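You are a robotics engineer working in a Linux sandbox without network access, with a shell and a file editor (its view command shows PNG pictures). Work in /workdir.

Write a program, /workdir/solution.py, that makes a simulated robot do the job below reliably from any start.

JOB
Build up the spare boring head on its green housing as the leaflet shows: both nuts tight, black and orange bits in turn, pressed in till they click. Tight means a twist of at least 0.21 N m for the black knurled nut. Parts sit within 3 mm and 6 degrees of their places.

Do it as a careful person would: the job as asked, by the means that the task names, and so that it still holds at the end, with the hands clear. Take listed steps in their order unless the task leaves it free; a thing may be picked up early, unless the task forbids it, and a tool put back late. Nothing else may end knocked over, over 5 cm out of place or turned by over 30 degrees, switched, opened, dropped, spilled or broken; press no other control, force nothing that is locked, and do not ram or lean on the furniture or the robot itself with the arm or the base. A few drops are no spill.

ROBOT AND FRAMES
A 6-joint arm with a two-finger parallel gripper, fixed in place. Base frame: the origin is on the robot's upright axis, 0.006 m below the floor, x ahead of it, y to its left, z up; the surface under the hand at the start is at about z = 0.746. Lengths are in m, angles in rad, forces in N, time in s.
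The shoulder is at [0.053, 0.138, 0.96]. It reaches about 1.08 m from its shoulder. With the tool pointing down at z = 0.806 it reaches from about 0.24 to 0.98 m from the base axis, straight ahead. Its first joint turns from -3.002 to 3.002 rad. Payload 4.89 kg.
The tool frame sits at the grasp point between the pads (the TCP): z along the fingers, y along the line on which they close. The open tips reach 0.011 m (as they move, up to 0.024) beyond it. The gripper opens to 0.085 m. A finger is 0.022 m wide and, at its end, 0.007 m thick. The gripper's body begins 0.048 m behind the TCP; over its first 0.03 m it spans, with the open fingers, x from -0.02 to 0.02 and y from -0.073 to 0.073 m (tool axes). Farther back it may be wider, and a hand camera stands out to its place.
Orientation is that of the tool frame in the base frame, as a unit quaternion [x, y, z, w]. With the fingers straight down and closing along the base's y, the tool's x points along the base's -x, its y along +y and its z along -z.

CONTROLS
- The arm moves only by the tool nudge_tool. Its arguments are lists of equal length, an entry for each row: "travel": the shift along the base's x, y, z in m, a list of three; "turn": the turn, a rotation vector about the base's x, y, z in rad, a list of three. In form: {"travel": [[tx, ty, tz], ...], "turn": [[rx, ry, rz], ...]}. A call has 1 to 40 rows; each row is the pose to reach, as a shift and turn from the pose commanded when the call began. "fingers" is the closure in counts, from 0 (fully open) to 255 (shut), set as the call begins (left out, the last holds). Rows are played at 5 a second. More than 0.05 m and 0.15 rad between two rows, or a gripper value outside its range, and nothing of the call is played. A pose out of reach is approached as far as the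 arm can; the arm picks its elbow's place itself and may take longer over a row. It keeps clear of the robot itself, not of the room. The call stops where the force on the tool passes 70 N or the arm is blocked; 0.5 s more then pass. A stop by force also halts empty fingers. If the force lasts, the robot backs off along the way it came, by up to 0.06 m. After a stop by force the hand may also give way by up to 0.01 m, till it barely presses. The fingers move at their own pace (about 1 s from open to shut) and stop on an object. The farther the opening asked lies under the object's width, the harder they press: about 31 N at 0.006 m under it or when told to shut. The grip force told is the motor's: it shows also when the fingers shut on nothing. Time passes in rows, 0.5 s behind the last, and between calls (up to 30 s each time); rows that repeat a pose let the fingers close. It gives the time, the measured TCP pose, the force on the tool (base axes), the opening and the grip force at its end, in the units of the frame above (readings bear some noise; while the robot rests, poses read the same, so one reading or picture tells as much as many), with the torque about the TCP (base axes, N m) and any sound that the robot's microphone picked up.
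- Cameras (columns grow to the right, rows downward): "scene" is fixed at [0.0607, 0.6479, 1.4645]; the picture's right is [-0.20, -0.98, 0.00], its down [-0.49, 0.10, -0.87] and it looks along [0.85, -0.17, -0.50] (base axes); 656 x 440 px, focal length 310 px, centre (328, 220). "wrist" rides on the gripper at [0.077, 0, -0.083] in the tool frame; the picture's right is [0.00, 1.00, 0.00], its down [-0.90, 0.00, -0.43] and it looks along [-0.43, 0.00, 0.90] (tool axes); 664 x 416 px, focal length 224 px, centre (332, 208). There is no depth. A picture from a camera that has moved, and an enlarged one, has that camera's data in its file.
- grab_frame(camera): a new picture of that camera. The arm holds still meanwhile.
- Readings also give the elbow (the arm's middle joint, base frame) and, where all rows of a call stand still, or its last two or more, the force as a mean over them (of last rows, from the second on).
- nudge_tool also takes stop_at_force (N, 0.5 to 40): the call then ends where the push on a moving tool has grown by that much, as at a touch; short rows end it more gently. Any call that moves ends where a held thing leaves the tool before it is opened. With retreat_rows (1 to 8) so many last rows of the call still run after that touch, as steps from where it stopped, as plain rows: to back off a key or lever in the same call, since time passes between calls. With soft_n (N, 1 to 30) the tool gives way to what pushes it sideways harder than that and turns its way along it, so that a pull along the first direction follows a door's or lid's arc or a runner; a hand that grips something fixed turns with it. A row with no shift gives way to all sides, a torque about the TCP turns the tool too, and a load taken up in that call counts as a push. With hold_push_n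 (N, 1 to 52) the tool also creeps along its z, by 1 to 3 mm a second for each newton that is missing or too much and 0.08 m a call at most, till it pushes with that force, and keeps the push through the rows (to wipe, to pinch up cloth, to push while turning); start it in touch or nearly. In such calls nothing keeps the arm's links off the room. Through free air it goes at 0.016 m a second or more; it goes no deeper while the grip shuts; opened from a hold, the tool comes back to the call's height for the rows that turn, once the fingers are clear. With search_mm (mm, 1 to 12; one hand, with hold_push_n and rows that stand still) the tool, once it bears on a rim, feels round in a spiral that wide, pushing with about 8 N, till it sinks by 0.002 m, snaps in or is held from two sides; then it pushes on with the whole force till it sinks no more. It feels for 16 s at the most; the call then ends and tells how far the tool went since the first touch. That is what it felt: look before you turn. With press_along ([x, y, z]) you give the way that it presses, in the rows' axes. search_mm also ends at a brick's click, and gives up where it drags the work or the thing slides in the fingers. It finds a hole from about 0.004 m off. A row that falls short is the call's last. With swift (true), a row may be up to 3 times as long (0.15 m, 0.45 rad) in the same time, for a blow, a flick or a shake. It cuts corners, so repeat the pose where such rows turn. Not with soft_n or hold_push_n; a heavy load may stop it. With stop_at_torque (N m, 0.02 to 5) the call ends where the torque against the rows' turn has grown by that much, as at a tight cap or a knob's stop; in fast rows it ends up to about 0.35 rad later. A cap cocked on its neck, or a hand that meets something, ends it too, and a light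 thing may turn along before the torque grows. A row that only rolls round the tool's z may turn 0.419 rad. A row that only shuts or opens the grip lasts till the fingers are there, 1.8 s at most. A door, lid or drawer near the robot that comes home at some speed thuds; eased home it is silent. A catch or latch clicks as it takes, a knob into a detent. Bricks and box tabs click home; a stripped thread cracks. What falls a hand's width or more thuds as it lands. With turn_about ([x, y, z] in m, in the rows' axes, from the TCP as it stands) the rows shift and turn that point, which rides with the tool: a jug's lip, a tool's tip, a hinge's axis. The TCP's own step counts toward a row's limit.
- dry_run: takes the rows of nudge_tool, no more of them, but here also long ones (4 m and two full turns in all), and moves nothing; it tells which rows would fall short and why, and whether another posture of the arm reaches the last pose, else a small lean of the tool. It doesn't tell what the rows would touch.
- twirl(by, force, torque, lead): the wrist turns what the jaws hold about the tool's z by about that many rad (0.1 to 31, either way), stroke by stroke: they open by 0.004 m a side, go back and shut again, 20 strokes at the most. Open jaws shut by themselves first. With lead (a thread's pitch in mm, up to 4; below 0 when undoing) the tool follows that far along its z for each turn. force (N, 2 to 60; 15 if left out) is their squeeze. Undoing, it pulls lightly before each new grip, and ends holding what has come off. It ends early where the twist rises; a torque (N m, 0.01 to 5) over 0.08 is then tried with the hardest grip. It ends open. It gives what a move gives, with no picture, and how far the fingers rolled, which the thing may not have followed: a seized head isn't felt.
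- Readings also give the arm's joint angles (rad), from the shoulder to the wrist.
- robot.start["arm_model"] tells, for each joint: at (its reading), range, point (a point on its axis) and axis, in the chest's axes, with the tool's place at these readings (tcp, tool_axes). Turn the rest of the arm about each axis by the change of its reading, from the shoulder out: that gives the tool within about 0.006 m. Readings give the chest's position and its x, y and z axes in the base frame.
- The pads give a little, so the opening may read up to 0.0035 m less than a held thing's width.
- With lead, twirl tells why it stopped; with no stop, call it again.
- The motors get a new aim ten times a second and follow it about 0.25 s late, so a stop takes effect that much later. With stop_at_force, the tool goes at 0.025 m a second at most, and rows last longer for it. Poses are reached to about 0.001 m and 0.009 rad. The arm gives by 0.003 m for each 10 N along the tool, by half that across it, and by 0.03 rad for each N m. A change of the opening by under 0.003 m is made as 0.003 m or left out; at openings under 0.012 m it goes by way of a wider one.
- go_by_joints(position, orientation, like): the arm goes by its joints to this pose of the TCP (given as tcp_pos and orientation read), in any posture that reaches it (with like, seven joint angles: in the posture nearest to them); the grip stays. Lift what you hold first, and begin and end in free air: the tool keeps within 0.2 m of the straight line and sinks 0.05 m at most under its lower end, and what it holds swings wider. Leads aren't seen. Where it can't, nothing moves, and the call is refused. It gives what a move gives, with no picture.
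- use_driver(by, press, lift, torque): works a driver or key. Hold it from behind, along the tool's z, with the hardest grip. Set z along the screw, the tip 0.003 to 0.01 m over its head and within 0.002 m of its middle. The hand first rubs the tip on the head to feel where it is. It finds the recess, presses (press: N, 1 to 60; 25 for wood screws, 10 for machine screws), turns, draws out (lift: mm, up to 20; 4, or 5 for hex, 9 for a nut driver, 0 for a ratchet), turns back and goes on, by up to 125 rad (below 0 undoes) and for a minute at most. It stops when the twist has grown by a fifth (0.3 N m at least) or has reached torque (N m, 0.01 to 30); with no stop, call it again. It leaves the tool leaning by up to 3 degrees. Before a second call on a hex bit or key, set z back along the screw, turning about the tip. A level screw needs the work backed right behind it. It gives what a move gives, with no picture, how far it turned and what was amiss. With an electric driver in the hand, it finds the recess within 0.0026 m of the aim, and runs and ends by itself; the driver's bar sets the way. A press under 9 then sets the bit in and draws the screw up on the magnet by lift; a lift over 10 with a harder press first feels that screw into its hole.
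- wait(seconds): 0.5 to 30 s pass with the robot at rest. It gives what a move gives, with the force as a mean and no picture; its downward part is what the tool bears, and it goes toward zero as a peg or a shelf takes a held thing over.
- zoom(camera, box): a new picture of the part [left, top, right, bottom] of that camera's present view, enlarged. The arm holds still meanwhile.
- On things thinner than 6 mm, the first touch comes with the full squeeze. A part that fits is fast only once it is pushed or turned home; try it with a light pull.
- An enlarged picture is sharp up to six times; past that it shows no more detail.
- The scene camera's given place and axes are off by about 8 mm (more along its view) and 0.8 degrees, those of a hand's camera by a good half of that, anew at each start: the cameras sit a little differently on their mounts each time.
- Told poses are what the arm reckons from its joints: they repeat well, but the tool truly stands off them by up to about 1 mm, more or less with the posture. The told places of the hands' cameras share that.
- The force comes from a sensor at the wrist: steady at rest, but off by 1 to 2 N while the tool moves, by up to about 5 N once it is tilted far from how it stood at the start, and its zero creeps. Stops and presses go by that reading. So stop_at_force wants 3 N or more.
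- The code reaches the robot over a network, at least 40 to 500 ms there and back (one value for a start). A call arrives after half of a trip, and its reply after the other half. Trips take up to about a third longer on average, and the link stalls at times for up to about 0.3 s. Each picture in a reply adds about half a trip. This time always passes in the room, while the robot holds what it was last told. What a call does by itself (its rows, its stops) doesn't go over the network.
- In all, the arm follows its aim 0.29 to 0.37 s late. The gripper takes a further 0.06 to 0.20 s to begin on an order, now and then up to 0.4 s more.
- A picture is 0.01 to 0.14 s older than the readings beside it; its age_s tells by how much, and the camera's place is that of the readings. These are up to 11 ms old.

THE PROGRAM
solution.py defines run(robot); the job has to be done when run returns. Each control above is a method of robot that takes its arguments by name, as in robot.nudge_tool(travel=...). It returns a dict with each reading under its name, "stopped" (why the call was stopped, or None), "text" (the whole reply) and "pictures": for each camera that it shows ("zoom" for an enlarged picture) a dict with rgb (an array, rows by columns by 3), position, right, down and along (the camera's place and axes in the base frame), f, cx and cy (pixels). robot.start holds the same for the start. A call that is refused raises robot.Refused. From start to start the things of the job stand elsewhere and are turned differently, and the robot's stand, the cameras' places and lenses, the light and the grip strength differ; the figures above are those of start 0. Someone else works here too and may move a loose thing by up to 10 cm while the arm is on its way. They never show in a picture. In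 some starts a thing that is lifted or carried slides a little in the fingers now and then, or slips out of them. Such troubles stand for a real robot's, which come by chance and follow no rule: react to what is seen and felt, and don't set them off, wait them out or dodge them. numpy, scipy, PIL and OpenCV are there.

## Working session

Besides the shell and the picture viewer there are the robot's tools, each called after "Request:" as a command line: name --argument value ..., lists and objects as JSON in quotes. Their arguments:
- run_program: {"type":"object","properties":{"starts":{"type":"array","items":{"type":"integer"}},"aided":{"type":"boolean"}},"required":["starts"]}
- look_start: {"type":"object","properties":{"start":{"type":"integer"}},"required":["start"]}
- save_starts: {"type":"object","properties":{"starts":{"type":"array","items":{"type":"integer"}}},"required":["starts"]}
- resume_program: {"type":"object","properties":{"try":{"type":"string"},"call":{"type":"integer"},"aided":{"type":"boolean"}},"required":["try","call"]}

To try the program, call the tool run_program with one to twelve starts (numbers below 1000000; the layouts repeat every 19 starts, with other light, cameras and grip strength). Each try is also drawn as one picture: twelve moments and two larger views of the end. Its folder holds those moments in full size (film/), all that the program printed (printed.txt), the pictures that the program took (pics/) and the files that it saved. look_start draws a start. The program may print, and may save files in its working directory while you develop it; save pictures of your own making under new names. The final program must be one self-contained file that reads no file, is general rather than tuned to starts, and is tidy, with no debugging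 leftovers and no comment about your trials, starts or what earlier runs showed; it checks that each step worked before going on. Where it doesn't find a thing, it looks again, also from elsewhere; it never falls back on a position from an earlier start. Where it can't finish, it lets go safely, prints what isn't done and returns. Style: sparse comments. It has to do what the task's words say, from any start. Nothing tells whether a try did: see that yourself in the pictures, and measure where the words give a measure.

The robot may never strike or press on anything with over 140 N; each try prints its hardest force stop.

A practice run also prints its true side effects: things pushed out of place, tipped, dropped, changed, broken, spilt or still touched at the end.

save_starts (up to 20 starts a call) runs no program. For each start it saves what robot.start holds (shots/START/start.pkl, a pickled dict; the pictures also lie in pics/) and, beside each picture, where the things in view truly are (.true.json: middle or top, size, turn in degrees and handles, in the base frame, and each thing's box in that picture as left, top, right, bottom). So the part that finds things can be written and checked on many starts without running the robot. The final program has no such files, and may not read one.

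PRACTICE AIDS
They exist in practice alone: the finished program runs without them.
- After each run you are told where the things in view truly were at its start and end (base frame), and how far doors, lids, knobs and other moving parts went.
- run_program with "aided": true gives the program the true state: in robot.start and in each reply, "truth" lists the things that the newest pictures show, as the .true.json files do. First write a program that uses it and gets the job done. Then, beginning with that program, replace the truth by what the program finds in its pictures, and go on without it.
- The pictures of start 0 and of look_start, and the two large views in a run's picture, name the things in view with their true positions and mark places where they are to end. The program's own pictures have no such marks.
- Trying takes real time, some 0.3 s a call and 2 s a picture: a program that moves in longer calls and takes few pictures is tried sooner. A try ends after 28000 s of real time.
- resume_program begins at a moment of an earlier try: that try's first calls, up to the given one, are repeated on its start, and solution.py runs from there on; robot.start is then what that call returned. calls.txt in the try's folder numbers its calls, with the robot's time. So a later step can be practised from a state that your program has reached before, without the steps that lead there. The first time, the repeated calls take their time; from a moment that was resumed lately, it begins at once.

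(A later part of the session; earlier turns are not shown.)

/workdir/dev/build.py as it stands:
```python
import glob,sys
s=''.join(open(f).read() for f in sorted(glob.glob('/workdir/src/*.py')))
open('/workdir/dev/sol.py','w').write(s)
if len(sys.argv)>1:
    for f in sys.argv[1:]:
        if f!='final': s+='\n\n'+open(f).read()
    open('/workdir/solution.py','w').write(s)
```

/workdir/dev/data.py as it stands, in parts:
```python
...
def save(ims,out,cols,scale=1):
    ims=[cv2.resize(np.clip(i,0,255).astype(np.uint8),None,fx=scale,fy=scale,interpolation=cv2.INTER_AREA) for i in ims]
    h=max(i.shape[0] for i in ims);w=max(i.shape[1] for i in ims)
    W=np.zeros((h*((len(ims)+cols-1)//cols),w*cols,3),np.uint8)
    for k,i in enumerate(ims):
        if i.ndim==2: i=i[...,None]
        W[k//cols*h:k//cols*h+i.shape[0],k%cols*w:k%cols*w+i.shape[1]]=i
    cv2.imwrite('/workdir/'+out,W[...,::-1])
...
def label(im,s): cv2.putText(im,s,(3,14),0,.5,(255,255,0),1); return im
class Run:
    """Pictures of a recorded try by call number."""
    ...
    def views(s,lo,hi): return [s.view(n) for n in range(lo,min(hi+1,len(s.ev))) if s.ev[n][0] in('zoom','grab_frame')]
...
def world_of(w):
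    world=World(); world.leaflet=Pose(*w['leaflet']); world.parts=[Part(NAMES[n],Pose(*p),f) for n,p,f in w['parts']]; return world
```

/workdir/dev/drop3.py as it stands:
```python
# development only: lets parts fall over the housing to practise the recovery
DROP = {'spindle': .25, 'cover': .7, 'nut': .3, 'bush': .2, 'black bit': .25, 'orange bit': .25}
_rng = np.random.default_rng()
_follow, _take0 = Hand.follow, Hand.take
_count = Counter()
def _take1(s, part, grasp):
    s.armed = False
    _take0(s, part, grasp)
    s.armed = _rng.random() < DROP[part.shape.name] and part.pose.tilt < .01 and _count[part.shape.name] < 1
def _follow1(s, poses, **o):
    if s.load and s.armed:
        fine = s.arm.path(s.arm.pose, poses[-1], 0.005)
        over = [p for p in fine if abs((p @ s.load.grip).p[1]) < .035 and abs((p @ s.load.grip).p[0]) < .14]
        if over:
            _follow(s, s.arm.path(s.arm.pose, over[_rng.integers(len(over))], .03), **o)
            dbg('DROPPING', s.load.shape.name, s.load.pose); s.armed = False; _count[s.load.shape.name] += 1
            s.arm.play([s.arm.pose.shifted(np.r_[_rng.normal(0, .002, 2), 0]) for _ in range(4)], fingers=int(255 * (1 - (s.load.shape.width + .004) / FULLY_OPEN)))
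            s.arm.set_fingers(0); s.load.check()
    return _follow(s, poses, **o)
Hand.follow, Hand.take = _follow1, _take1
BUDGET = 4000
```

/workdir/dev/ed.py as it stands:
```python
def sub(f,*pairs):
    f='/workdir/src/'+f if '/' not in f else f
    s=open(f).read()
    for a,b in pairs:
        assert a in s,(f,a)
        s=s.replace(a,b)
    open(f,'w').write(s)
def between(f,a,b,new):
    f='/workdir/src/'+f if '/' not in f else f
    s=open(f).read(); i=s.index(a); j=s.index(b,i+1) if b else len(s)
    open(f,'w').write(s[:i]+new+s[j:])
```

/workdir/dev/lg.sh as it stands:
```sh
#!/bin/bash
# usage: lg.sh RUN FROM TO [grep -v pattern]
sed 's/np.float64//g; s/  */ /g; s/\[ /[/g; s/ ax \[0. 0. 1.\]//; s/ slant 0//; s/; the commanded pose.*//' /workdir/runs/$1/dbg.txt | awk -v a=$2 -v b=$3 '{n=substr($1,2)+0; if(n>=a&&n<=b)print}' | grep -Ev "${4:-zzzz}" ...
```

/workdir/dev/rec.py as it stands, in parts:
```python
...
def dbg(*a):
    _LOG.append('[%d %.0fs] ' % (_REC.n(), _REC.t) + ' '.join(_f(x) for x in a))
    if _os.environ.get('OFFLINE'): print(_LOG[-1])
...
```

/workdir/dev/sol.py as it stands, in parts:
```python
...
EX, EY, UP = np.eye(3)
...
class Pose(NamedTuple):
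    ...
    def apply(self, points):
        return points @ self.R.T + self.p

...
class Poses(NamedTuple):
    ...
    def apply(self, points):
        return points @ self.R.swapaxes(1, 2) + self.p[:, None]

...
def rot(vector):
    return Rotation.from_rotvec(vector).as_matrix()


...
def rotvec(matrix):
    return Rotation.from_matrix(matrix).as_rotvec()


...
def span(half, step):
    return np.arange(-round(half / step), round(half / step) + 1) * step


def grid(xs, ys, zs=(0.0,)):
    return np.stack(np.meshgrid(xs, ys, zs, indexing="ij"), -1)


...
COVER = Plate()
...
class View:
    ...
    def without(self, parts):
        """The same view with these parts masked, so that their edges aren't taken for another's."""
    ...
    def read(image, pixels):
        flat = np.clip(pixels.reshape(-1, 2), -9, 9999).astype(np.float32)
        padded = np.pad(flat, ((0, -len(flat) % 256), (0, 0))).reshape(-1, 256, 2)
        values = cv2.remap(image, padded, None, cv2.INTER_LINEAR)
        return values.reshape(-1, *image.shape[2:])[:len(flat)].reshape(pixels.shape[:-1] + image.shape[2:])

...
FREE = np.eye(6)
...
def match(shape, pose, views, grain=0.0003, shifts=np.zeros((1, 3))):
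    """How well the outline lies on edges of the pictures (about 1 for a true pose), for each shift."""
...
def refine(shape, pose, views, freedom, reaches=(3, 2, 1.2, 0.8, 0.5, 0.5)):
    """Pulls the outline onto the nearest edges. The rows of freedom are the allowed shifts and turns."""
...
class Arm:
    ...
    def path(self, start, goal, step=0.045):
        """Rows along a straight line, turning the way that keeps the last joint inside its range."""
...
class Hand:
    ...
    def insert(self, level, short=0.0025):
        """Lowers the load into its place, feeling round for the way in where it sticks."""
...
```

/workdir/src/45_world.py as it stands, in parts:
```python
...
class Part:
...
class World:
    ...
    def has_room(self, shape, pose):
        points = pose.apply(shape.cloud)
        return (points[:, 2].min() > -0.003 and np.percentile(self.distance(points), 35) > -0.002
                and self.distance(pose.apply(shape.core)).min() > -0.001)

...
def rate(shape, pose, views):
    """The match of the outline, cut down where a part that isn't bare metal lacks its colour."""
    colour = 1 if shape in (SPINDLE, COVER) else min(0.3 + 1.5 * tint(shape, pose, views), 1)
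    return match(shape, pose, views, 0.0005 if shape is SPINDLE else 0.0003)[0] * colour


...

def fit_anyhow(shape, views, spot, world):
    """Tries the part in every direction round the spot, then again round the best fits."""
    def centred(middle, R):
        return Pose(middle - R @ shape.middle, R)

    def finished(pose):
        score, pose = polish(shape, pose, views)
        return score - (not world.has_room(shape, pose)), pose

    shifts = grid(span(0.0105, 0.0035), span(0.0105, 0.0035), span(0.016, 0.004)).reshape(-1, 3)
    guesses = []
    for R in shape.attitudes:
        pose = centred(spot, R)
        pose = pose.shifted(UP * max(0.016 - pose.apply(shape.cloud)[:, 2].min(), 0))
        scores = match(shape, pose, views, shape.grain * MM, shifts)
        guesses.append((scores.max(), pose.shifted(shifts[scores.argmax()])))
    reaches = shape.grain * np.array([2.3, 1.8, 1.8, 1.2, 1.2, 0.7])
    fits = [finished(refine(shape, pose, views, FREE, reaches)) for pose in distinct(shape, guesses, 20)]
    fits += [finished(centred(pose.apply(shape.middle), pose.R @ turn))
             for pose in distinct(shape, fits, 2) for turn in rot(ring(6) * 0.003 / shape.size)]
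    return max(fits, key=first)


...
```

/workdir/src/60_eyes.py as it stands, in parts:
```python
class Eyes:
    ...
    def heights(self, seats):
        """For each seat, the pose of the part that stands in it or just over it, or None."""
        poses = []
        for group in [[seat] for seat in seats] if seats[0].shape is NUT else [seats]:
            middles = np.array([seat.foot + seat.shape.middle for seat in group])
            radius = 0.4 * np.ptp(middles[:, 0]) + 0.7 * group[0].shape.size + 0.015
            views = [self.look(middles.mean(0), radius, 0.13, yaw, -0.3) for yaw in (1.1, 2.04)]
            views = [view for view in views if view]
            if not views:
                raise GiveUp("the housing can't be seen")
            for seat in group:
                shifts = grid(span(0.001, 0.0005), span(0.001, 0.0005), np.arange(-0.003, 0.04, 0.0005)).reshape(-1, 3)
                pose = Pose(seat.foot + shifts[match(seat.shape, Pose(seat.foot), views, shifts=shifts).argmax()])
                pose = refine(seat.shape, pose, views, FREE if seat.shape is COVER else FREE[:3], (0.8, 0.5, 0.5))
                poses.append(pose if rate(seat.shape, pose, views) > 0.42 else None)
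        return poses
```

Request:
run_program --starts '[17,6,13,10]' --aided true

```text
start 17: the program ran to its end; ended at 1115 s after 723 calls; force stops 0; side effects: none; picture: runs/024_start17/film.png
truly, at the start (base frame, m): geared spindle middle [0.542, 0.714, 0.781], turned 109.0 degrees; geared spindle middle [0.415, 0.455, 0.781], turned 121.0 degrees; geared spindle middle [0.645, 0.465, 0.781], turned -50.0 degrees; geared spindle middle [0.502, 0.604, 0.781], turned 45.0 degrees; geared spindle middle [0.621, 0.635, 0.781], turned 62.0 degrees; head cover middle [0.482, 0.306, 0.767], turned -90.0 degrees; bronze bush middle [0.663, 0.022, 0.756], turned 162.0 degrees; bronze bush middle [0.68, 0.246, 0.756], turned -161.0 degrees; bronze bush middle [0.712, 0.149, 0.756], turned -47.0 degrees; bronze bush middle [0.662, -0.042, 0.756], turned 41.0 degrees; bronze bush middle [0.737, 0.357, 0.756], turned -142.0 degrees; black knurled nut middle [0.545, 0.462, 0.755], turned -40.0 degrees; black knurled nut middle [0.756, 0.581, 0.755], turned 43.0 degrees; black boring bit middle [0.495, 0.096, 0.788], turned -90.0 degrees; orange boring bit middle [0.639, 0.096, 0.788], turned -90.0 degrees; black boring bit middle [0.543, 0.096, 0.788], turned -90.0 degrees
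truly, at the end (base frame, m): geared spindle middle [0.612, 0.37, 0.801], turned 83.0 degrees; geared spindle middle [0.611, 0.242, 0.801], turned 104.0 degrees; geared spindle middle [0.612, 0.306, 0.801], turned -54.0 degrees; geared spindle middle [0.612, 0.274, 0.801], turned -37.0 degrees; geared spindle middle [0.612, 0.338, 0.801], turned 37.0 degrees; head cover middle [0.612, 0.306, 0.803], turned -90.0 degrees; bronze bush middle [0.663, 0.022, 0.756], turned 162.0 degrees; bronze bush middle [0.68, 0.246, 0.756], turned -161.0 degrees; bronze bush middle [0.712, 0.149, 0.756], turned -47.0 degrees; bronze bush middle [0.662, -0.042, 0.756], turned 41.0 degrees; bronze bush middle [0.737, 0.357, 0.756], turned -142.0 degrees; black knurled nut middle [0.545, 0.462, 0.755], turned -40.0 degrees; black knurled nut middle [0.756, 0.581, 0.755], turned 43.0 degrees; black boring bit middle [0.495, 0.096, 0.788], turned -90.0 degrees; orange boring bit middle [0.639, 0.096, 0.788], turned -90.0 degrees; black boring bit middle [0.543, 0.096, 0.788], turned -90.0 degrees
holes ok
dropped at -22 -> [Pose(p=array([-0.0048166 , -0.07493233,  0.00906643]), R=array([[ 0.99999272, -0.00378687,  0.00046725],
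       [ 0.00336857,  0.93370778,  0.35802015],
       [-0.00179205, -0.35801597,  0.93371374]]))]
dropped at -66 -> [Pose(p=array([-0.00097609, -0.13508417,  0.016     ]), R=array([[ 0.99978716, -0.02063111,  0.        ],
       [ 0.02063111,  0.99978716,  0.        ],
       [ 0.        ,  0.        ,  1.        ]]))]
dropped at -10 -> [Pose(p=array([ 0.00439812, -0.0802157 ,  0.01024543]), R=array([[ 0.99999893, -0.00062691,  0.00131985],
       [ 0.00002031,  0.90915799,  0.41645139],
       [-0.00146103, -0.41645091,  0.90915703]]))]
dropped at -43 -> [Pose(p=array([-0.0007427 , -0.08810293,  0.01315372]), R=array([[-0.96147928, -0.27386243, -0.02360007],
       [ 0.27365551, -0.96175716,  0.0116544 ],
       [-0.02588924,  0.00474717,  0.99965355]]))]
dropped at -83 -> [Pose(p=array([ 0.00432462, -0.07294148,  0.00842836]), R=array([[ 0.99996039,  0.00774634,  0.00438399],
       [-0.0087809 ,  0.93911688,  0.34348565],
       [-0.00145632, -0.34351053,  0.93914769]]))]
dropped at -59 -> [Pose(p=array([ 0.00492672, -0.07062344,  0.00834178]), R=array([[ 0.9997689 , -0.02098383, -0.00467281],
       [ 0.02134472,  0.94302055,  0.33204916],
       [-0.00256111, -0.33207216,  0.94325051]]))]
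Not fitted: 2 x nut, 5 x bush, 3 x black bit, 2 x orange bit
/workdir/runs/024_start17 calls 723 time 1115.2 cpu 172

start 6: the program ran to its end; ended at 1082 s after 788 calls; force stops 0; side effects: none; picture: runs/024_start6/film.png
truly, at the start (base frame, m): geared spindle middle [0.826, 0.529, 0.775], turned -51.0 degrees; geared spindle middle [0.658, 0.677, 0.775], turned -143.0 degrees; geared spindle middle [0.782, 0.335, 0.775], turned -45.0 degrees; geared spindle middle [0.595, 0.317, 0.775], turned 11.0 degrees; geared spindle middle [0.729, 0.616, 0.775], turned 86.0 degrees; head cover middle [0.531, 0.287, 0.761], turned -90.0 degrees; bronze bush middle [0.575, 0.122, 0.749], turned 145.0 degrees; bronze bush middle [0.486, 0.112, 0.749], turned 37.0 degrees; bronze bush middle [0.76, 0.266, 0.749], turned -43.0 degrees; bronze bush middle [0.709, 0.002, 0.749], turned 75.0 degrees; bronze bush middle [0.64, -0.044, 0.749], turned 144.0 degrees; black knurled nut middle [0.662, 0.608, 0.748], turned -77.0 degrees; black knurled nut middle [0.749, 0.394, 0.748], turned -24.0 degrees; black boring bit middle [0.544, 0.077, 0.782], turned -90.0 degrees; orange boring bit middle [0.688, 0.077, 0.782], turned -90.0 degrees; black boring bit middle [0.592, 0.077, 0.782], turned -90.0 degrees
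truly, at the end (base frame, m): geared spindle middle [0.662, 0.351, 0.795], turned 9.0 degrees; geared spindle middle [0.662, 0.287, 0.795], turned -78.0 degrees; geared spindle middle [0.661, 0.255, 0.795], turned -94.0 degrees; geared spindle middle [0.661, 0.223, 0.795], turned 7.0 degrees; geared spindle middle [0.662, 0.319, 0.795], turned 50.0 degrees; head cover middle [0.661, 0.287, 0.797], turned -90.0 degrees; bronze bush middle [0.575, 0.122, 0.749], turned 145.0 degrees; bronze bush middle [0.486, 0.112, 0.749], turned 37.0 degrees; bronze bush middle [0.76, 0.266, 0.749], turned -43.0 degrees; bronze bush middle [0.709, 0.002, 0.749], turned 75.0 degrees; bronze bush middle [0.64, -0.044, 0.749], turned 144.0 degrees; black knurled nut middle [0.663, 0.607, 0.748], turned -75.0 degrees; black knurled nut middle [0.749, 0.394, 0.748], turned -24.0 degrees; black boring bit middle [0.544, 0.077, 0.782], turned -90.0 degrees; orange boring bit middle [0.688, 0.077, 0.782], turned -90.0 degrees; black boring bit middle [0.592, 0.077, 0.782], turned -90.0 degrees
Trying again: the spindle isn't properly in the fingers.
holes ok
dropped at -94 -> [Pose(p=array([-0.00252072, -0.06751283, -0.00016147]), R=array([[ 0.99999999, -0.00003514,  0.00012292],
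       [ 0.00003368,  0.99992985,  0.01184479],
       [-0.00012333, -0.01184478,  0.99992984]]))]
dropped at -73 -> [Pose(p=array([ 0.00054079, -0.06788796, -0.00000449]), R=array([[-0.99999992,  0.00031407,  0.00022862],
       [-0.0003121 , -0.99996326,  0.0085664 ],
       [ 0.0002313 ,  0.00856633,  0.99996328]]))]
dropped at -62 -> [Pose(p=array([ 0.00054491, -0.12894915,  0.016     ]), R=array([[ 0.99992174, -0.01251049,  0.        ],
       [ 0.01251049,  0.99992174,  0.        ],
       [ 0.        ,  0.        ,  1.        ]]))]
dropped at -23 -> [Pose(p=array([ 0.00509213, -0.05773418,  0.00572354]), R=array([[-0.9999945 ,  0.00331319, -0.00014923],
       [-0.00318058, -0.97077847, -0.23995634],
       [-0.00093989, -0.23995454,  0.97078367]]))]
dropped at 1 -> [Pose(p=array([ 0.00033643, -0.00003946,  0.05174292]), R=array([[ 0.999998  , -0.00143952,  0.00138677],
       [ 0.00143269,  0.99998693,  0.00490887],
       [-0.00139382, -0.00490687,  0.99998699]]))]
dropped at -42 -> [Pose(p=array([-0.00065297, -0.06707295,  0.01281908]), R=array([[ 0.9997507 , -0.02213995, -0.00289044],
       [ 0.02232782,  0.99147112,  0.12839968],
       [ 0.00002303, -0.12843221,  0.99171829]]))]
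Not fitted: 2 x nut, 5 x bush, 3 x black bit, 2 x orange bit
/workdir/runs/024_start6 calls 788 time 1081.9 cpu 171

start 13: the program ran to its end; ended at 1066 s after 729 calls; force stops 0; side effects: none; picture: runs/024_start13/film.png
truly, at the start (base frame, m): geared spindle middle [0.48, 0.552, 0.777], turned -33.0 degrees; geared spindle middle [0.366, 0.338, 0.777], turned -102.0 degrees; geared spindle middle [0.55, 0.572, 0.777], turned -103.0 degrees; geared spindle middle [0.444, 0.631, 0.777], turned -177.0 degrees; geared spindle middle [0.633, 0.572, 0.777], turned -28.0 degrees; head cover middle [0.433, 0.255, 0.763], turned -92.0 degrees; bronze bush middle [0.646, 0.17, 0.752], turned -80.0 degrees; bronze bush middle [0.708, -0.04, 0.752], turned 71.0 degrees; bronze bush middle [0.661, 0.093, 0.752], turned -108.0 degrees; bronze bush middle [0.658, 0.232, 0.752], turned 38.0 degrees; bronze bush middle [0.426, -0.03, 0.752], turned -93.0 degrees; black knurled nut middle [0.386, 0.452, 0.751], turned -158.0 degrees; black knurled nut middle [0.698, 0.339, 0.751], turned 104.0 degrees; black boring bit middle [0.441, 0.045, 0.784], turned -92.0 degrees; orange boring bit middle [0.585, 0.041, 0.784], turned -92.0 degrees; black boring bit middle [0.489, 0.043, 0.784], turned -92.0 degrees
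truly, at the end (base frame, m): geared spindle middle [0.563, 0.22, 0.797], turned -112.0 degrees; geared spindle middle [0.562, 0.188, 0.797], turned -128.0 degrees; geared spindle middle [0.565, 0.283, 0.797], turned -130.0 degrees; geared spindle middle [0.564, 0.252, 0.797], turned 142.0 degrees; geared spindle middle [0.566, 0.315, 0.797], turned -47.0 degrees; head cover middle [0.514, 0.259, 0.768], turned -92.0 degrees; bronze bush middle [0.646, 0.17, 0.752], turned -80.0 degrees; bronze bush middle [0.708, -0.04, 0.752], turned 71.0 degrees; bronze bush middle [0.661, 0.093, 0.752], turned -108.0 degrees; bronze bush middle [0.658, 0.232, 0.752], turned 38.0 degrees; bronze bush middle [0.426, -0.03, 0.752], turned -93.0 degrees; black knurled nut middle [0.386, 0.452, 0.751], turned -158.0 degrees; black knurled nut middle [0.698, 0.339, 0.751], turned 104.0 degrees; black boring bit middle [0.441, 0.045, 0.784], turned -92.0 degrees; orange boring bit middle [0.585, 0.041, 0.784], turned -92.0 degrees; black boring bit middle [0.489, 0.043, 0.784], turned -92.0 degrees
holes ok
dropped at -58 -> [Pose(p=array([-0.00217432, -0.07281329,  0.00828594]), R=array([[-0.99999828,  0.00126914,  0.00135226],
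       [-0.00074131, -0.94192375,  0.33582599],
       [ 0.00169994,  0.33582441,  0.94192307]]))]
dropped at 2 -> [Pose(p=array([ 0.00006881, -0.0003554 ,  0.0517116 ]), R=array([[ 0.99999568,  0.00150771, -0.00252431],
       [-0.00149875,  0.99999258,  0.00354761],
       [ 0.00252964, -0.00354381,  0.99999052]]))]
dropped at -18 -> [Pose(p=array([-0.00612064, -0.07233963,  0.00840513]), R=array([[ 0.99999768,  0.00013599,  0.00214773],
       [-0.00083727,  0.94395567,  0.3300712 ],
       [-0.00198248, -0.33007223,  0.9439536 ]]))]
dropped at -89 -> []
Stopping: one cover is missing.
Not fitted: 1 x cover, 2 x nut, 5 x bush, 3 x black bit, 2 x orange bit
/workdir/runs/024_start13 calls 729 time 1065.9 cpu 260

start 10: the program ran to its end; ended at 1121 s after 866 calls; force stops 0; side effects: none; picture: runs/024_start10/film.png
truly, at the start (base frame, m): geared spindle middle [0.519, 0.313, 0.785], turned 131.0 degrees; geared spindle middle [0.769, 0.34, 0.785], turned 79.0 degrees; geared spindle middle [0.836, 0.556, 0.785], turned -148.0 degrees; geared spindle middle [0.758, 0.216, 0.785], turned -15.0 degrees; geared spindle middle [0.835, 0.339, 0.785], turned 117.0 degrees; head cover middle [0.581, 0.262, 0.771], turned -90.0 degrees; bronze bush middle [0.679, -0.092, 0.759], turned -2.0 degrees; bronze bush middle [0.518, -0.069, 0.759], turned 47.0 degrees; bronze bush middle [0.658, 0.0, 0.759], turned -64.0 degrees; bronze bush middle [0.861, 0.103, 0.759], turned -40.0 degrees; bronze bush middle [0.861, 0.044, 0.759], turned 68.0 degrees; black knurled nut middle [0.612, 0.54, 0.758], turned -101.0 degrees; black knurled nut middle [0.65, 0.329, 0.758], turned 161.0 degrees; black boring bit middle [0.594, 0.052, 0.792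], turned -90.0 degrees; orange boring bit middle [0.738, 0.051, 0.792], turned -90.0 degrees; black boring bit middle [0.642, 0.052, 0.792], turned -90.0 degrees
truly, at the end (base frame, m): geared spindle middle [0.711, 0.197, 0.805], turned 116.0 degrees; geared spindle middle [0.712, 0.326, 0.805], turned 67.0 degrees; geared spindle middle [0.711, 0.294, 0.805], turned -129.0 degrees; geared spindle middle [0.711, 0.229, 0.805], turned 45.0 degrees; geared spindle middle [0.711, 0.261, 0.805], turned 108.0 degrees; head cover middle [0.714, 0.262, 0.819], turned -89.0 degrees; bronze bush middle [0.679, -0.092, 0.759], turned -2.0 degrees; bronze bush middle [0.518, -0.069, 0.759], turned 47.0 degrees; bronze bush middle [0.658, 0.0, 0.759], turned -64.0 degrees; bronze bush middle [0.861, 0.103, 0.759], turned -40.0 degrees; bronze bush middle [0.861, 0.044, 0.759], turned 68.0 degrees; black knurled nut middle [0.612, 0.54, 0.758], turned -101.0 degrees; black knurled nut middle [0.537, 0.323, 0.758], turned 20.0 degrees; black boring bit middle [0.594, 0.052, 0.792], turned -90.0 degrees; orange boring bit middle [0.738, 0.051, 0.792], turned -90.0 degrees; black boring bit middle [0.642, 0.052, 0.792], turned -90.0 degrees
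holes ok
dropped at -64 -> [Pose(p=array([ 0.0072229 , -0.07826316,  0.00965797]), R=array([[ 0.99999868,  0.0010674 , -0.00122674],
       [-0.00052014,  0.92473153,  0.38061966],
       [ 0.00154068, -0.38061851,  0.92473087]]))]
dropped at -83 -> [Pose(p=array([ 0.00005296, -0.12971146,  0.016     ]), R=array([[ 0.99994611, -0.01038127,  0.        ],
       [ 0.01038127,  0.99994611,  0.        ],
       [ 0.        ,  0.        ,  1.        ]]))]
dropped at -17 -> [Pose(p=array([ 0.00136066, -0.05894144,  0.00541567]), R=array([[ 0.99988773, -0.0148873 , -0.00170355],
       [ 0.01409957,  0.9732307 , -0.22939747],
       [ 0.00507305,  0.2293477 ,  0.97333134]]))]
dropped at -39 -> [Pose(p=array([ 0.00514875, -0.06732958, -0.00036443]), R=array([[ 0.99998104, -0.00608027, -0.00097052],
       [ 0.00609379,  0.9998749 ,  0.01459621],
       [ 0.00088165, -0.01460185,  0.999893  ]]))]
dropped at -3 -> []
Stopping: one cover is missing.
Not fitted: 1 x cover, 2 x nut, 5 x bush, 3 x black bit, 2 x orange bit
/workdir/runs/024_start10 calls 866 time 1120.9 cpu 323
```

```bash
cd /workdir && for n in 024_start13 024_start10; do echo == $n; bash dev/lg.sh $n 0 99999 | grep -E "DROPPING|inspect|heights|take_stock" | tac | awk '{print} /DROPPING/{exit}' | tac | cut -c1-150 | head -8; done; python3 - <<'EOF'
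import sys; sys.path.insert(0,'/workdir/dev')
from data import *
import re
ims=[]
for n in ('024_start13','024_start10'):
    L=open('runs/%s/dbg.txt'%n).read().split('\n')
    k=max(i for i,l in enumerate(L) if 'DROPPING' in l)
    c=int(re.match(r'\[\s*(\d+)',L[k])[1])
    r=Run('runs/'+n); vs=r.views(c,c+30)[:3]
    ims+=[label(cv2.resize(v.rgb.astype(np.uint8),(500,313)),'%s %d'%(n,v.n)) for v in vs]
save(ims,'a.png',3)
EOF
```

```text
== 024_start13
[472 625s] DROPPING ([-2. -88. 104.6] ax [-0.001 -0.006 1. ])
[489 645s] take_stock missing {'cover': 1}
[529 707s] take_stock missing {'cover': 1}
[541 749s] inspect cover [0.0332 -0.0324 0.0956] 0.47 nothing {'cover': 1}
[581 792s] take_stock missing {'cover': 1}
[621 856s] take_stock missing {'cover': 1}
[633 895s] inspect cover [-0.0385 -0.0217 0.0954] 0.33 nothing {'cover': 1}
[646 921s] inspect cover [-0.053 -0.0222 0.0878] 0.43 nothing {'cover': 1}
== 024_start10
[652 800s] DROPPING ([1.7 -2.4 104.7] ax [-0.001 -0. 1. ])
[665 818s] heights None [0.22]
[677 826s] take_stock missing {'cover': 1}
[689 864s] inspect cover [0.2059 -0.0369 0.0169] 0.25 nothing {'cover': 1}
[729 899s] take_stock missing {'cover': 1}
[769 958s] take_stock missing {'cover': 1}
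[809 1016s] take_stock missing {'cover': 1}
[849 1070s] take_stock missing {'cover': 1}
```

View /workdir/a.png

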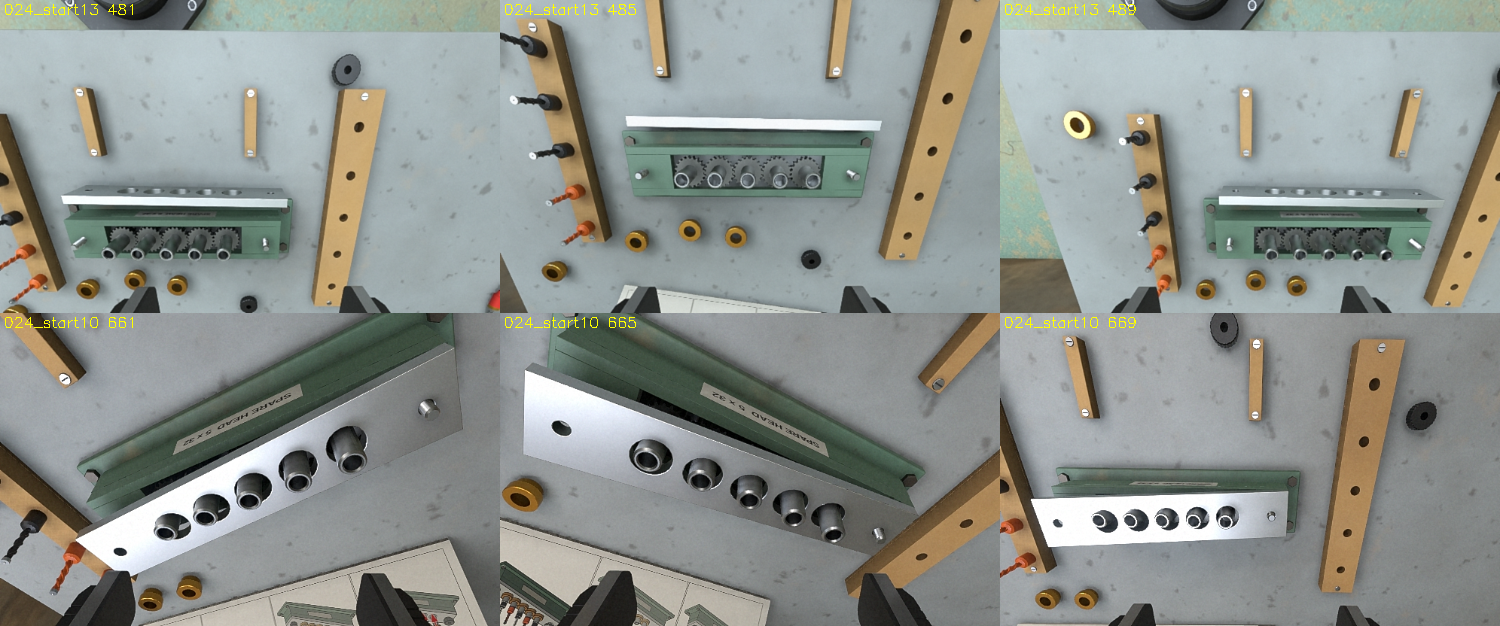

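```bash
cd /workdir && python3 - <<'EOF'
import sys; sys.path.insert(0,'dev')
from ed import sub, between
sub('src/60_eyes.py',("""            for seat in group:
                shifts = grid(span(0.001, 0.0005), span(0.001, 0.0005), np.arange(-0.003, 0.04, 0.0005)).reshape(-1, 3)
                pose = Pose(seat.foot + shifts[match(seat.shape, Pose(seat.foot), views, shifts=shifts).argmax()])
                pose = refine(seat.shape, pose, views, FREE if seat.shape is COVER else FREE[:3], (0.8, 0.5, 0.5))
                poses.append(pose if rate(seat.shape, pose, views) > 0.42 else None)
""","""            for seat in group:
                score, pose = fit_seated(seat.shape, views, seat.foot)
                poses.append(pose if score > 0.42 else None)
"""))
sub('src/45_world.py',("def fit_anyhow(shape, views, spot, world):",'''def fit_seated(shape, views, foot):
    """Fits a part in its seat or over it; the cover may also hang askew on a stud."""
    shifts = grid(span(0.001, 0.0005), span(0.001, 0.0005), np.arange(-0.003, 0.04, 0.0005)).reshape(-1, 3)
    pose = Pose(foot + shifts[match(shape, Pose(foot), views, shifts=shifts).argmax()])
    poses = [refine(shape, pose, views, FREE if shape is COVER else FREE[:3], (0.8, 0.5, 0.5))]
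    if shape is COVER and rate(shape, poses[0], views) < 0.6:
        shifts = grid(span(0.0045, 0.0015), span(0.0045, 0.0015), np.arange(0.006, 0.042, 0.002)).reshape(-1, 3)
        for R in rot(grid([0], span(0.09, 0.09), span(0.02, 0.02)).reshape(-1, 3)):
            pose = Pose(foot + shifts[match(shape, Pose(foot, R), views, 0.0008, shifts).argmax()], R)
            poses.append(refine(shape, pose, views, FREE))
    return max(((rate(shape, pose, views), pose) for pose in poses), key=first)


def fit_anyhow(shape, views, spot, world):'''))
EOF
cat > dev/t34.py <<'EOF'
import sys,time; sys.path.insert(0,'/workdir/dev')
from data import *
r=Run('runs/024_start10'); vs=r.views(655,665); t=time.time()
s,p=fit_seated(COVER,vs,UP*.052); print(s,p.p*1000,np.degrees(rotvec(p.R)),time.time()-t)
w=world_of([x[2] for x in r.notes if x[1]=='world'][-1]); print('room',w.has_room(COVER,p), Part(COVER,p).stands)
vs=r.views(666,677); s,q=fit_anyhow(COVER,[v.without(w.parts) for v in vs],p.apply(COVER.middle),w); print('any',s,q.p*1000,np.degrees(rotvec(q.R)))
for n,c in (('022_start17',319),('022_start6',362)):
    r=Run('runs/'+n); print('empty',fit_seated(COVER,r.views(c-6,c),UP*.052)[0])
EOF
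python3 dev/t34.py
```

```text
0.8142875992930965 [-0.06139256  3.00364594 63.85069616] [-0.74085822 -5.29064737  1.42315992] 0.2815392017364502
room True False
any 0.975713648597052 [ 0.22090736  3.37768565 63.07863521] [-0.41405741 -5.24529461  1.43291903]
empty 0.15519738548807116
empty 0.17758275538137355
```

```bash
cd /workdir && sed -i "s/^DROP = .*/DROP = {'spindle': .4, 'cover': .2, 'nut': .4, 'bush': .35, 'black bit': .3, 'orange bit': .4}/; s/_count\[part.shape.name\] < 1/_count[part.shape.name] < 1 + (part.shape in (SPINDLE, BUSH))/; s/\.p\[1\]) < .035/.p[1]) < .026/" dev/drop3.py && python3 dev/build.py dev/rec.py dev/trace.py dev/drop3.py && python3 -c "import ast;ast.parse(open('solution.py').read())"
```

```text
(no output)
```

Request:
run_program --starts '[5,8,12,3,16,4]' --aided true

```text
start 5: the program ran to its end; ended at 2085 s after 1344 calls; force stops 0; side effects: none; picture: runs/025_start5/film.png
truly, at the start (base frame, m): geared spindle middle [0.414, 0.431, 0.779], turned -14.0 degrees; geared spindle middle [0.773, 0.461, 0.779], turned -179.0 degrees; geared spindle middle [0.537, 0.653, 0.779], turned 20.0 degrees; geared spindle middle [0.542, 0.595, 0.779], turned -49.0 degrees; geared spindle middle [0.524, 0.524, 0.779], turned -126.0 degrees; head cover middle [0.475, 0.23, 0.765], turned -87.0 degrees; bronze bush middle [0.689, 0.184, 0.754], turned 132.0 degrees; bronze bush middle [0.78, 0.092, 0.754], turned -79.0 degrees; bronze bush middle [0.696, 0.252, 0.754], turned -180.0 degrees; bronze bush middle [0.68, -0.08, 0.754], turned -112.0 degrees; bronze bush middle [0.748, 0.201, 0.754], turned 93.0 degrees; black knurled nut middle [0.694, 0.396, 0.753], turned -12.0 degrees; black knurled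 nut middle [0.768, 0.302, 0.753], turned -75.0 degrees; black boring bit middle [0.5, 0.021, 0.786], turned -87.0 degrees; orange boring bit middle [0.644, 0.029, 0.786], turned -87.0 degrees; black boring bit middle [0.548, 0.024, 0.786], turned -87.0 degrees
truly, at the end (base frame, m): geared spindle middle [0.608, 0.174, 0.799], turned -73.0 degrees; geared spindle middle [0.602, 0.301, 0.799], turned 177.0 degrees; geared spindle middle [0.604, 0.269, 0.799], turned -12.0 degrees; geared spindle middle [0.605, 0.238, 0.799], turned -74.0 degrees; geared spindle middle [0.607, 0.206, 0.799], turned -134.0 degrees; head cover middle [0.605, 0.238, 0.801], turned -87.0 degrees; bronze bush middle [0.604, 0.269, 0.806], turned -124.0 degrees; bronze bush middle [0.608, 0.174, 0.806], turned -22.0 degrees; bronze bush middle [0.605, 0.238, 0.806], turned -136.0 degrees; bronze bush middle [0.602, 0.301, 0.806], turned -58.0 degrees; bronze bush middle [0.607, 0.206, 0.806], turned 149.0 degrees; black knurled nut middle [0.611, 0.125, 0.815], turned 132.0 degrees; black knurled nut middle [0.599, 0.349, 0.815], turned -85.0 degrees; black boring bit middle [0.602, 0.301, 0.854], turned -57.0 degrees; orange boring bit middle [0.604, 0.269, 0.853], turned -57.0 degrees; black boring bit middle [0.605, 0.238, 0.854], turned -97.0 degrees
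Trying again: the spindle isn't properly in the fingers.
Trying again: the spindle isn't properly in the fingers.
Trying again: the nut isn't properly in the fingers.
Trying again: the bush isn't properly in the fingers.
Trying again: the orange bit isn't properly in the fingers.
Trying again: the black bit isn't properly in the fingers.
The boring head is built up.
/workdir/runs/025_start5 calls 1344 time 2085.4 cpu 182

start 8: the program ran to its end; ended at 2983 s after 1777 calls; force stops 0; side effects: none; picture: runs/025_start8/film.png
truly, at the start (base frame, m): geared spindle middle [0.653, 0.57, 0.774], turned -72.0 degrees; geared spindle middle [0.483, 0.354, 0.774], turned -31.0 degrees; geared spindle middle [0.595, 0.499, 0.774], turned -92.0 degrees; geared spindle middle [0.574, 0.158, 0.774], turned -73.0 degrees; geared spindle middle [0.655, 0.462, 0.774], turned 167.0 degrees; head cover middle [0.512, 0.183, 0.76], turned -95.0 degrees; bronze bush middle [0.443, -0.046, 0.748], turned 95.0 degrees; bronze bush middle [0.565, 0.022, 0.748], turned 67.0 degrees; bronze bush middle [0.773, 0.001, 0.748], turned 79.0 degrees; bronze bush middle [0.725, -0.164, 0.748], turned 130.0 degrees; bronze bush middle [0.441, 0.111, 0.748], turned 122.0 degrees; black knurled nut middle [0.716, 0.133, 0.747], turned 58.0 degrees; black knurled nut middle [0.746, 0.254, 0.747], turned 170.0 degrees; black boring bit middle [0.507, -0.027, 0.781], turned -95.0 degrees; orange boring bit middle [0.651, -0.04, 0.781], turned -95.0 degrees; black boring bit middle [0.555, -0.031, 0.781], turned -95.0 degrees
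truly, at the end (base frame, m): geared spindle middle [0.653, 0.57, 0.774], turned -72.0 degrees; geared spindle middle [0.638, 0.14, 0.794], turned -101.0 degrees; geared spindle middle [0.642, 0.172, 0.794], turned -87.0 degrees; geared spindle middle [0.636, 0.108, 0.794], turned -78.0 degrees; geared spindle middle [0.642, 0.388, 0.779], turned 92.0 degrees; head cover middle [0.512, 0.183, 0.76], turned -95.0 degrees; bronze bush middle [0.443, -0.046, 0.748], turned 95.0 degrees; bronze bush middle [0.565, 0.022, 0.748], turned 67.0 degrees; bronze bush middle [0.773, 0.001, 0.748], turned 79.0 degrees; bronze bush middle [0.725, -0.164, 0.748], turned 130.0 degrees; bronze bush middle [0.441, 0.111, 0.748], turned 122.0 degrees; black knurled nut middle [0.716, 0.133, 0.747], turned 58.0 degrees; black knurled nut middle [0.746, 0.254, 0.747], turned 170.0 degrees; black boring bit middle [0.507, -0.027, 0.781], turned -95.0 degrees; orange boring bit middle [0.651, -0.04, 0.781], turned -95.0 degrees; black boring bit middle [0.555, -0.031, 0.781], turned -95.0 degrees
Trying again: the spindle isn't properly in the fingers.
Trying again: the spindle isn't properly in the fingers.
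Trying again: the spindle didn't go in.
Trying again: the spindle didn't go in.
Trying again: the spindle didn't go in.
Trying again: the spindle didn't go in.
Trying again: the spindle didn't go in.
Trying again: the spindle didn't go in.
Trying again: the spindle didn't go in.
Trying again: the spindle didn't go in.
Trying again: the spindle didn't go in.
Trying again: the spindle didn't go in.
Trying again: the spindle didn't go in.
Trying again: the spindle didn't go in.
Trying again: the spindle didn't go in.
Trying again: the spindle didn't go in.
Trying again: the spindle didn't go in.
Trying again: the spindle didn't go in.
Trying again: the spindle didn't go in.
Trying again: the spindle didn't go in.
Stopping: too many attempts went wrong.
Not fitted: 2 x spindle, 1 x cover, 2 x nut, 5 x bush, 3 x black bit, 2 x orange bit
/workdir/runs/025_start8 calls 1777 time 2982.9 cpu 169

start 12: the program ran to its end; ended at 2379 s after 1144 calls; force stops 0; side effects: none; picture: runs/025_start12/film.png
truly, at the start (base frame, m): geared spindle middle [0.174, 0.621, 0.776], turned 153.0 degrees; geared spindle middle [0.087, 0.304, 0.776], turned -157.0 degrees; geared spindle middle [0.439, 0.482, 0.776], turned 120.0 degrees; geared spindle middle [0.156, 0.25, 0.776], turned -119.0 degrees; geared spindle middle [0.548, 0.58, 0.776], turned 170.0 degrees; head cover middle [0.467, 0.304, 0.762], turned 3.0 degrees; bronze bush middle [0.685, 0.608, 0.75], turned 121.0 degrees; bronze bush middle [0.664, 0.261, 0.75], turned -11.0 degrees; bronze bush middle [0.561, 0.239, 0.75], turned -170.0 degrees; bronze bush middle [0.801, 0.552, 0.75], turned -111.0 degrees; bronze bush middle [0.55, 0.525, 0.75], turned -39.0 degrees; black knurled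 nut middle [0.117, 0.533, 0.749], turned 62.0 degrees; black knurled nut middle [0.436, 0.543, 0.749], turned -10.0 degrees; black boring bit middle [0.676, 0.33, 0.783], turned 3.0 degrees; orange boring bit middle [0.668, 0.473, 0.783], turned 3.0 degrees; black boring bit middle [0.674, 0.378, 0.783], turned 3.0 degrees
truly, at the end (base frame, m): geared spindle middle [0.397, 0.431, 0.796], turned 21.0 degrees; geared spindle middle [0.493, 0.436, 0.796], turned 132.0 degrees; geared spindle middle [0.461, 0.434, 0.796], turned 11.0 degrees; geared spindle middle [0.525, 0.437, 0.796], turned -136.0 degrees; geared spindle middle [0.429, 0.433, 0.796], turned -171.0 degrees; head cover middle [0.461, 0.434, 0.798], turned 3.0 degrees; bronze bush middle [0.493, 0.436, 0.802], turned 146.0 degrees; bronze bush middle [0.429, 0.432, 0.802], turned -50.0 degrees; bronze bush middle [0.397, 0.431, 0.802], turned -120.0 degrees; bronze bush middle [0.525, 0.437, 0.802], turned -47.0 degrees; bronze bush middle [0.461, 0.434, 0.802], turned -35.0 degrees; black knurled nut middle [0.348, 0.428, 0.811], turned 26.0 degrees; black knurled nut middle [0.572, 0.44, 0.811], turned -34.0 degrees; black boring bit middle [0.397, 0.431, 0.85], turned 14.0 degrees; orange boring bit middle [0.493, 0.436, 0.85], turned -12.0 degrees; black boring bit middle [0.461, 0.434, 0.85], turned 99.0 degrees
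Trying again: the spindle isn't properly in the fingers.
Trying again: the spindle isn't properly in the fingers.
Trying again: the bush isn't properly in the fingers.
Trying again: the orange bit isn't properly in the fingers.
Trying again: the black bit isn't properly in the fingers.
The boring head is built up.
/workdir/runs/025_start12 calls 1144 time 2378.9 cpu 133

start 3: the program ran to its end; ended at 2286 s after 1291 calls; force stops 0; side effects: none; picture: runs/025_start3/film.png
truly, at the start (base frame, m): geared spindle middle [0.793, 0.626, 0.771], turned 91.0 degrees; geared spindle middle [0.825, 0.307, 0.771], turned 111.0 degrees; geared spindle middle [0.727, 0.653, 0.771], turned 100.0 degrees; geared spindle middle [0.837, 0.552, 0.771], turned -45.0 degrees; geared spindle middle [0.757, 0.216, 0.771], turned -134.0 degrees; head cover middle [0.571, 0.296, 0.757], turned -86.0 degrees; bronze bush middle [0.641, 0.161, 0.746], turned 173.0 degrees; bronze bush middle [0.853, -0.012, 0.746], turned 97.0 degrees; bronze bush middle [0.674, -0.014, 0.746], turned -20.0 degrees; bronze bush middle [0.796, 0.356, 0.746], turned 87.0 degrees; bronze bush middle [0.837, 0.219, 0.746], turned 32.0 degrees; black knurled nut middle [0.542, 0.617, 0.745], turned -108.0 degrees; black knurled nut middle [0.614, 0.66, 0.745], turned -164.0 degrees; black boring bit middle [0.6, 0.087, 0.778], turned -86.0 degrees; orange boring bit middle [0.744, 0.097, 0.778], turned -86.0 degrees; black boring bit middle [0.648, 0.091, 0.778], turned -86.0 degrees
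truly, at the end (base frame, m): geared spindle middle [0.699, 0.337, 0.791], turned 137.0 degrees; geared spindle middle [0.706, 0.241, 0.791], turned 102.0 degrees; geared spindle middle [0.704, 0.273, 0.791], turned 25.0 degrees; geared spindle middle [0.701, 0.305, 0.791], turned -131.0 degrees; geared spindle middle [0.697, 0.369, 0.791], turned -163.0 degrees; head cover middle [0.701, 0.305, 0.793], turned -86.0 degrees; bronze bush middle [0.696, 0.369, 0.798], turned -112.0 degrees; bronze bush middle [0.706, 0.241, 0.798], turned -121.0 degrees; bronze bush middle [0.699, 0.337, 0.798], turned 65.0 degrees; bronze bush middle [0.704, 0.273, 0.798], turned 127.0 degrees; bronze bush middle [0.701, 0.305, 0.798], turned 47.0 degrees; black knurled nut middle [0.693, 0.417, 0.807], turned -125.0 degrees; black knurled nut middle [0.709, 0.193, 0.807], turned 130.0 degrees; black boring bit middle [0.697, 0.369, 0.846], turned -67.0 degrees; orange boring bit middle [0.699, 0.337, 0.846], turned -36.0 degrees; black boring bit middle [0.701, 0.305, 0.845], turned -67.0 degrees
Trying again: the spindle isn't properly in the fingers.
Trying again: the cover isn't properly in the fingers.
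Trying again: the nut isn't properly in the fingers.
Trying again: the bush isn't properly in the fingers.
Trying again: the bush isn't properly in the fingers.
Trying again: the orange bit isn't properly in the fingers.
The boring head is built up.
/workdir/runs/025_start3 calls 1291 time 2285.3 cpu 117

start 16: the program ran to its end; ended at 2137 s after 1435 calls; force stops 0; side effects: none; picture: runs/025_start16/film.png
truly, at the start (base frame, m): geared spindle middle [0.394, 0.236, 0.771], turned 147.0 degrees; geared spindle middle [0.773, 0.44, 0.771], turned -20.0 degrees; geared spindle middle [0.725, 0.216, 0.771], turned -121.0 degrees; geared spindle middle [0.765, 0.368, 0.771], turned 123.0 degrees; geared spindle middle [0.687, 0.312, 0.771], turned -4.0 degrees; head cover middle [0.461, 0.219, 0.757], turned -92.0 degrees; bronze bush middle [0.684, -0.084, 0.745], turned 18.0 degrees; bronze bush middle [0.391, 0.086, 0.745], turned -136.0 degrees; bronze bush middle [0.508, 0.055, 0.745], turned -105.0 degrees; bronze bush middle [0.403, -0.015, 0.745], turned 36.0 degrees; bronze bush middle [0.517, -0.106, 0.745], turned -96.0 degrees; black knurled nut middle [0.601, 0.555, 0.745], turned 71.0 degrees; black knurled nut middle [0.578, 0.491, 0.745], turned 131.0 degrees; black boring bit middle [0.467, 0.009, 0.778], turned -92.0 degrees; orange boring bit middle [0.61, 0.003, 0.778], turned -92.0 degrees; black boring bit middle [0.515, 0.007, 0.778], turned -92.0 degrees
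truly, at the end (base frame, m): geared spindle middle [0.589, 0.15, 0.791], turned 156.0 degrees; geared spindle middle [0.594, 0.278, 0.791], turned -41.0 degrees; geared spindle middle [0.59, 0.182, 0.791], turned 108.0 degrees; geared spindle middle [0.592, 0.246, 0.791], turned 125.0 degrees; geared spindle middle [0.591, 0.214, 0.791], turned 17.0 degrees; head cover middle [0.592, 0.213, 0.793], turned -92.0 degrees; bronze bush middle [0.588, 0.15, 0.798], turned 39.0 degrees; bronze bush middle [0.593, 0.246, 0.798], turned -53.0 degrees; bronze bush middle [0.59, 0.182, 0.798], turned -52.0 degrees; bronze bush middle [0.594, 0.278, 0.798], turned -39.0 degrees; bronze bush middle [0.591, 0.214, 0.798], turned -34.0 degrees; black knurled nut middle [0.596, 0.326, 0.807], turned 49.0 degrees; black knurled nut middle [0.587, 0.102, 0.807], turned -5.0 degrees; black boring bit middle [0.594, 0.278, 0.845], turned -167.0 degrees; orange boring bit middle [0.592, 0.246, 0.845], turned -67.0 degrees; black boring bit middle [0.591, 0.214, 0.845], turned -35.0 degrees
Trying again: the spindle isn't properly in the fingers.
Trying again: the spindle isn't properly in the fingers.
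Trying again: the spindle isn't properly in the fingers.
Trying again: the nut isn't properly in the fingers.
Trying again: the nut isn't properly in the fingers.
Trying again: the bush isn't properly in the fingers.
Trying again: the bush isn't properly in the fingers.
Trying again: the black bit isn't properly in the fingers.
The boring head is built up.
/workdir/runs/025_start16 calls 1435 time 2136.7 cpu 166

start 4: the program ran to its end; ended at 2060 s after 1409 calls; force stops 0; side effects: none; picture: runs/025_start4/film.png
truly, at the start (base frame, m): geared spindle middle [0.793, 0.417, 0.769], turned 53.0 degrees; geared spindle middle [0.484, 0.468, 0.769], turned -11.0 degrees; geared spindle middle [0.586, 0.651, 0.769], turned -111.0 degrees; geared spindle middle [0.714, 0.61, 0.769], turned 156.0 degrees; geared spindle middle [0.641, 0.591, 0.769], turned 2.0 degrees; head cover middle [0.536, 0.304, 0.755], turned -92.0 degrees; bronze bush middle [0.794, 0.091, 0.743], turned 1.0 degrees; bronze bush middle [0.742, -0.031, 0.743], turned 53.0 degrees; bronze bush middle [0.608, 0.27, 0.743], turned -36.0 degrees; bronze bush middle [0.794, 0.252, 0.743], turned 46.0 degrees; bronze bush middle [0.737, 0.274, 0.743], turned -124.0 degrees; black knurled nut middle [0.811, 0.616, 0.742], turned -2.0 degrees; black knurled nut middle [0.81, 0.327, 0.742], turned 132.0 degrees; black boring bit middle [0.541, 0.094, 0.776], turned -92.0 degrees; orange boring bit middle [0.685, 0.087, 0.776], turned -92.0 degrees; black boring bit middle [0.589, 0.091, 0.776], turned -92.0 degrees
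truly, at the end (base frame, m): geared spindle middle [0.667, 0.33, 0.789], turned 47.0 degrees; geared spindle middle [0.663, 0.234, 0.789], turned 21.0 degrees; geared spindle middle [0.666, 0.299, 0.789], turned -146.0 degrees; geared spindle middle [0.669, 0.362, 0.789], turned 140.0 degrees; geared spindle middle [0.665, 0.267, 0.789], turned -159.0 degrees; head cover middle [0.667, 0.299, 0.791], turned -93.0 degrees; bronze bush middle [0.666, 0.299, 0.796], turned 42.0 degrees; bronze bush middle [0.669, 0.362, 0.796], turned 148.0 degrees; bronze bush middle [0.663, 0.234, 0.796], turned 54.0 degrees; bronze bush middle [0.665, 0.266, 0.796], turned 149.0 degrees; bronze bush middle [0.668, 0.33, 0.796], turned -52.0 degrees; black knurled nut middle [0.661, 0.186, 0.804], turned -60.0 degrees; black knurled nut middle [0.671, 0.41, 0.804], turned 156.0 degrees; black boring bit middle [0.669, 0.362, 0.843], turned -74.0 degrees; orange boring bit middle [0.667, 0.33, 0.843], turned 163.0 degrees; black boring bit middle [0.666, 0.299, 0.843], turned -74.0 degrees
Trying again: the spindle isn't properly in the fingers.
Trying again: the spindle isn't properly in the fingers.
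Trying again: the nut isn't properly in the fingers.
Trying again: the nut isn't properly in the fingers.
Trying again: the nut isn't properly in the fingers.
Trying again: the bush isn't properly in the fingers.
Trying again: the orange bit isn't properly in the fingers.
The boring head is built up.
/workdir/runs/025_start4 calls 1409 time 2059.5 cpu 161
```

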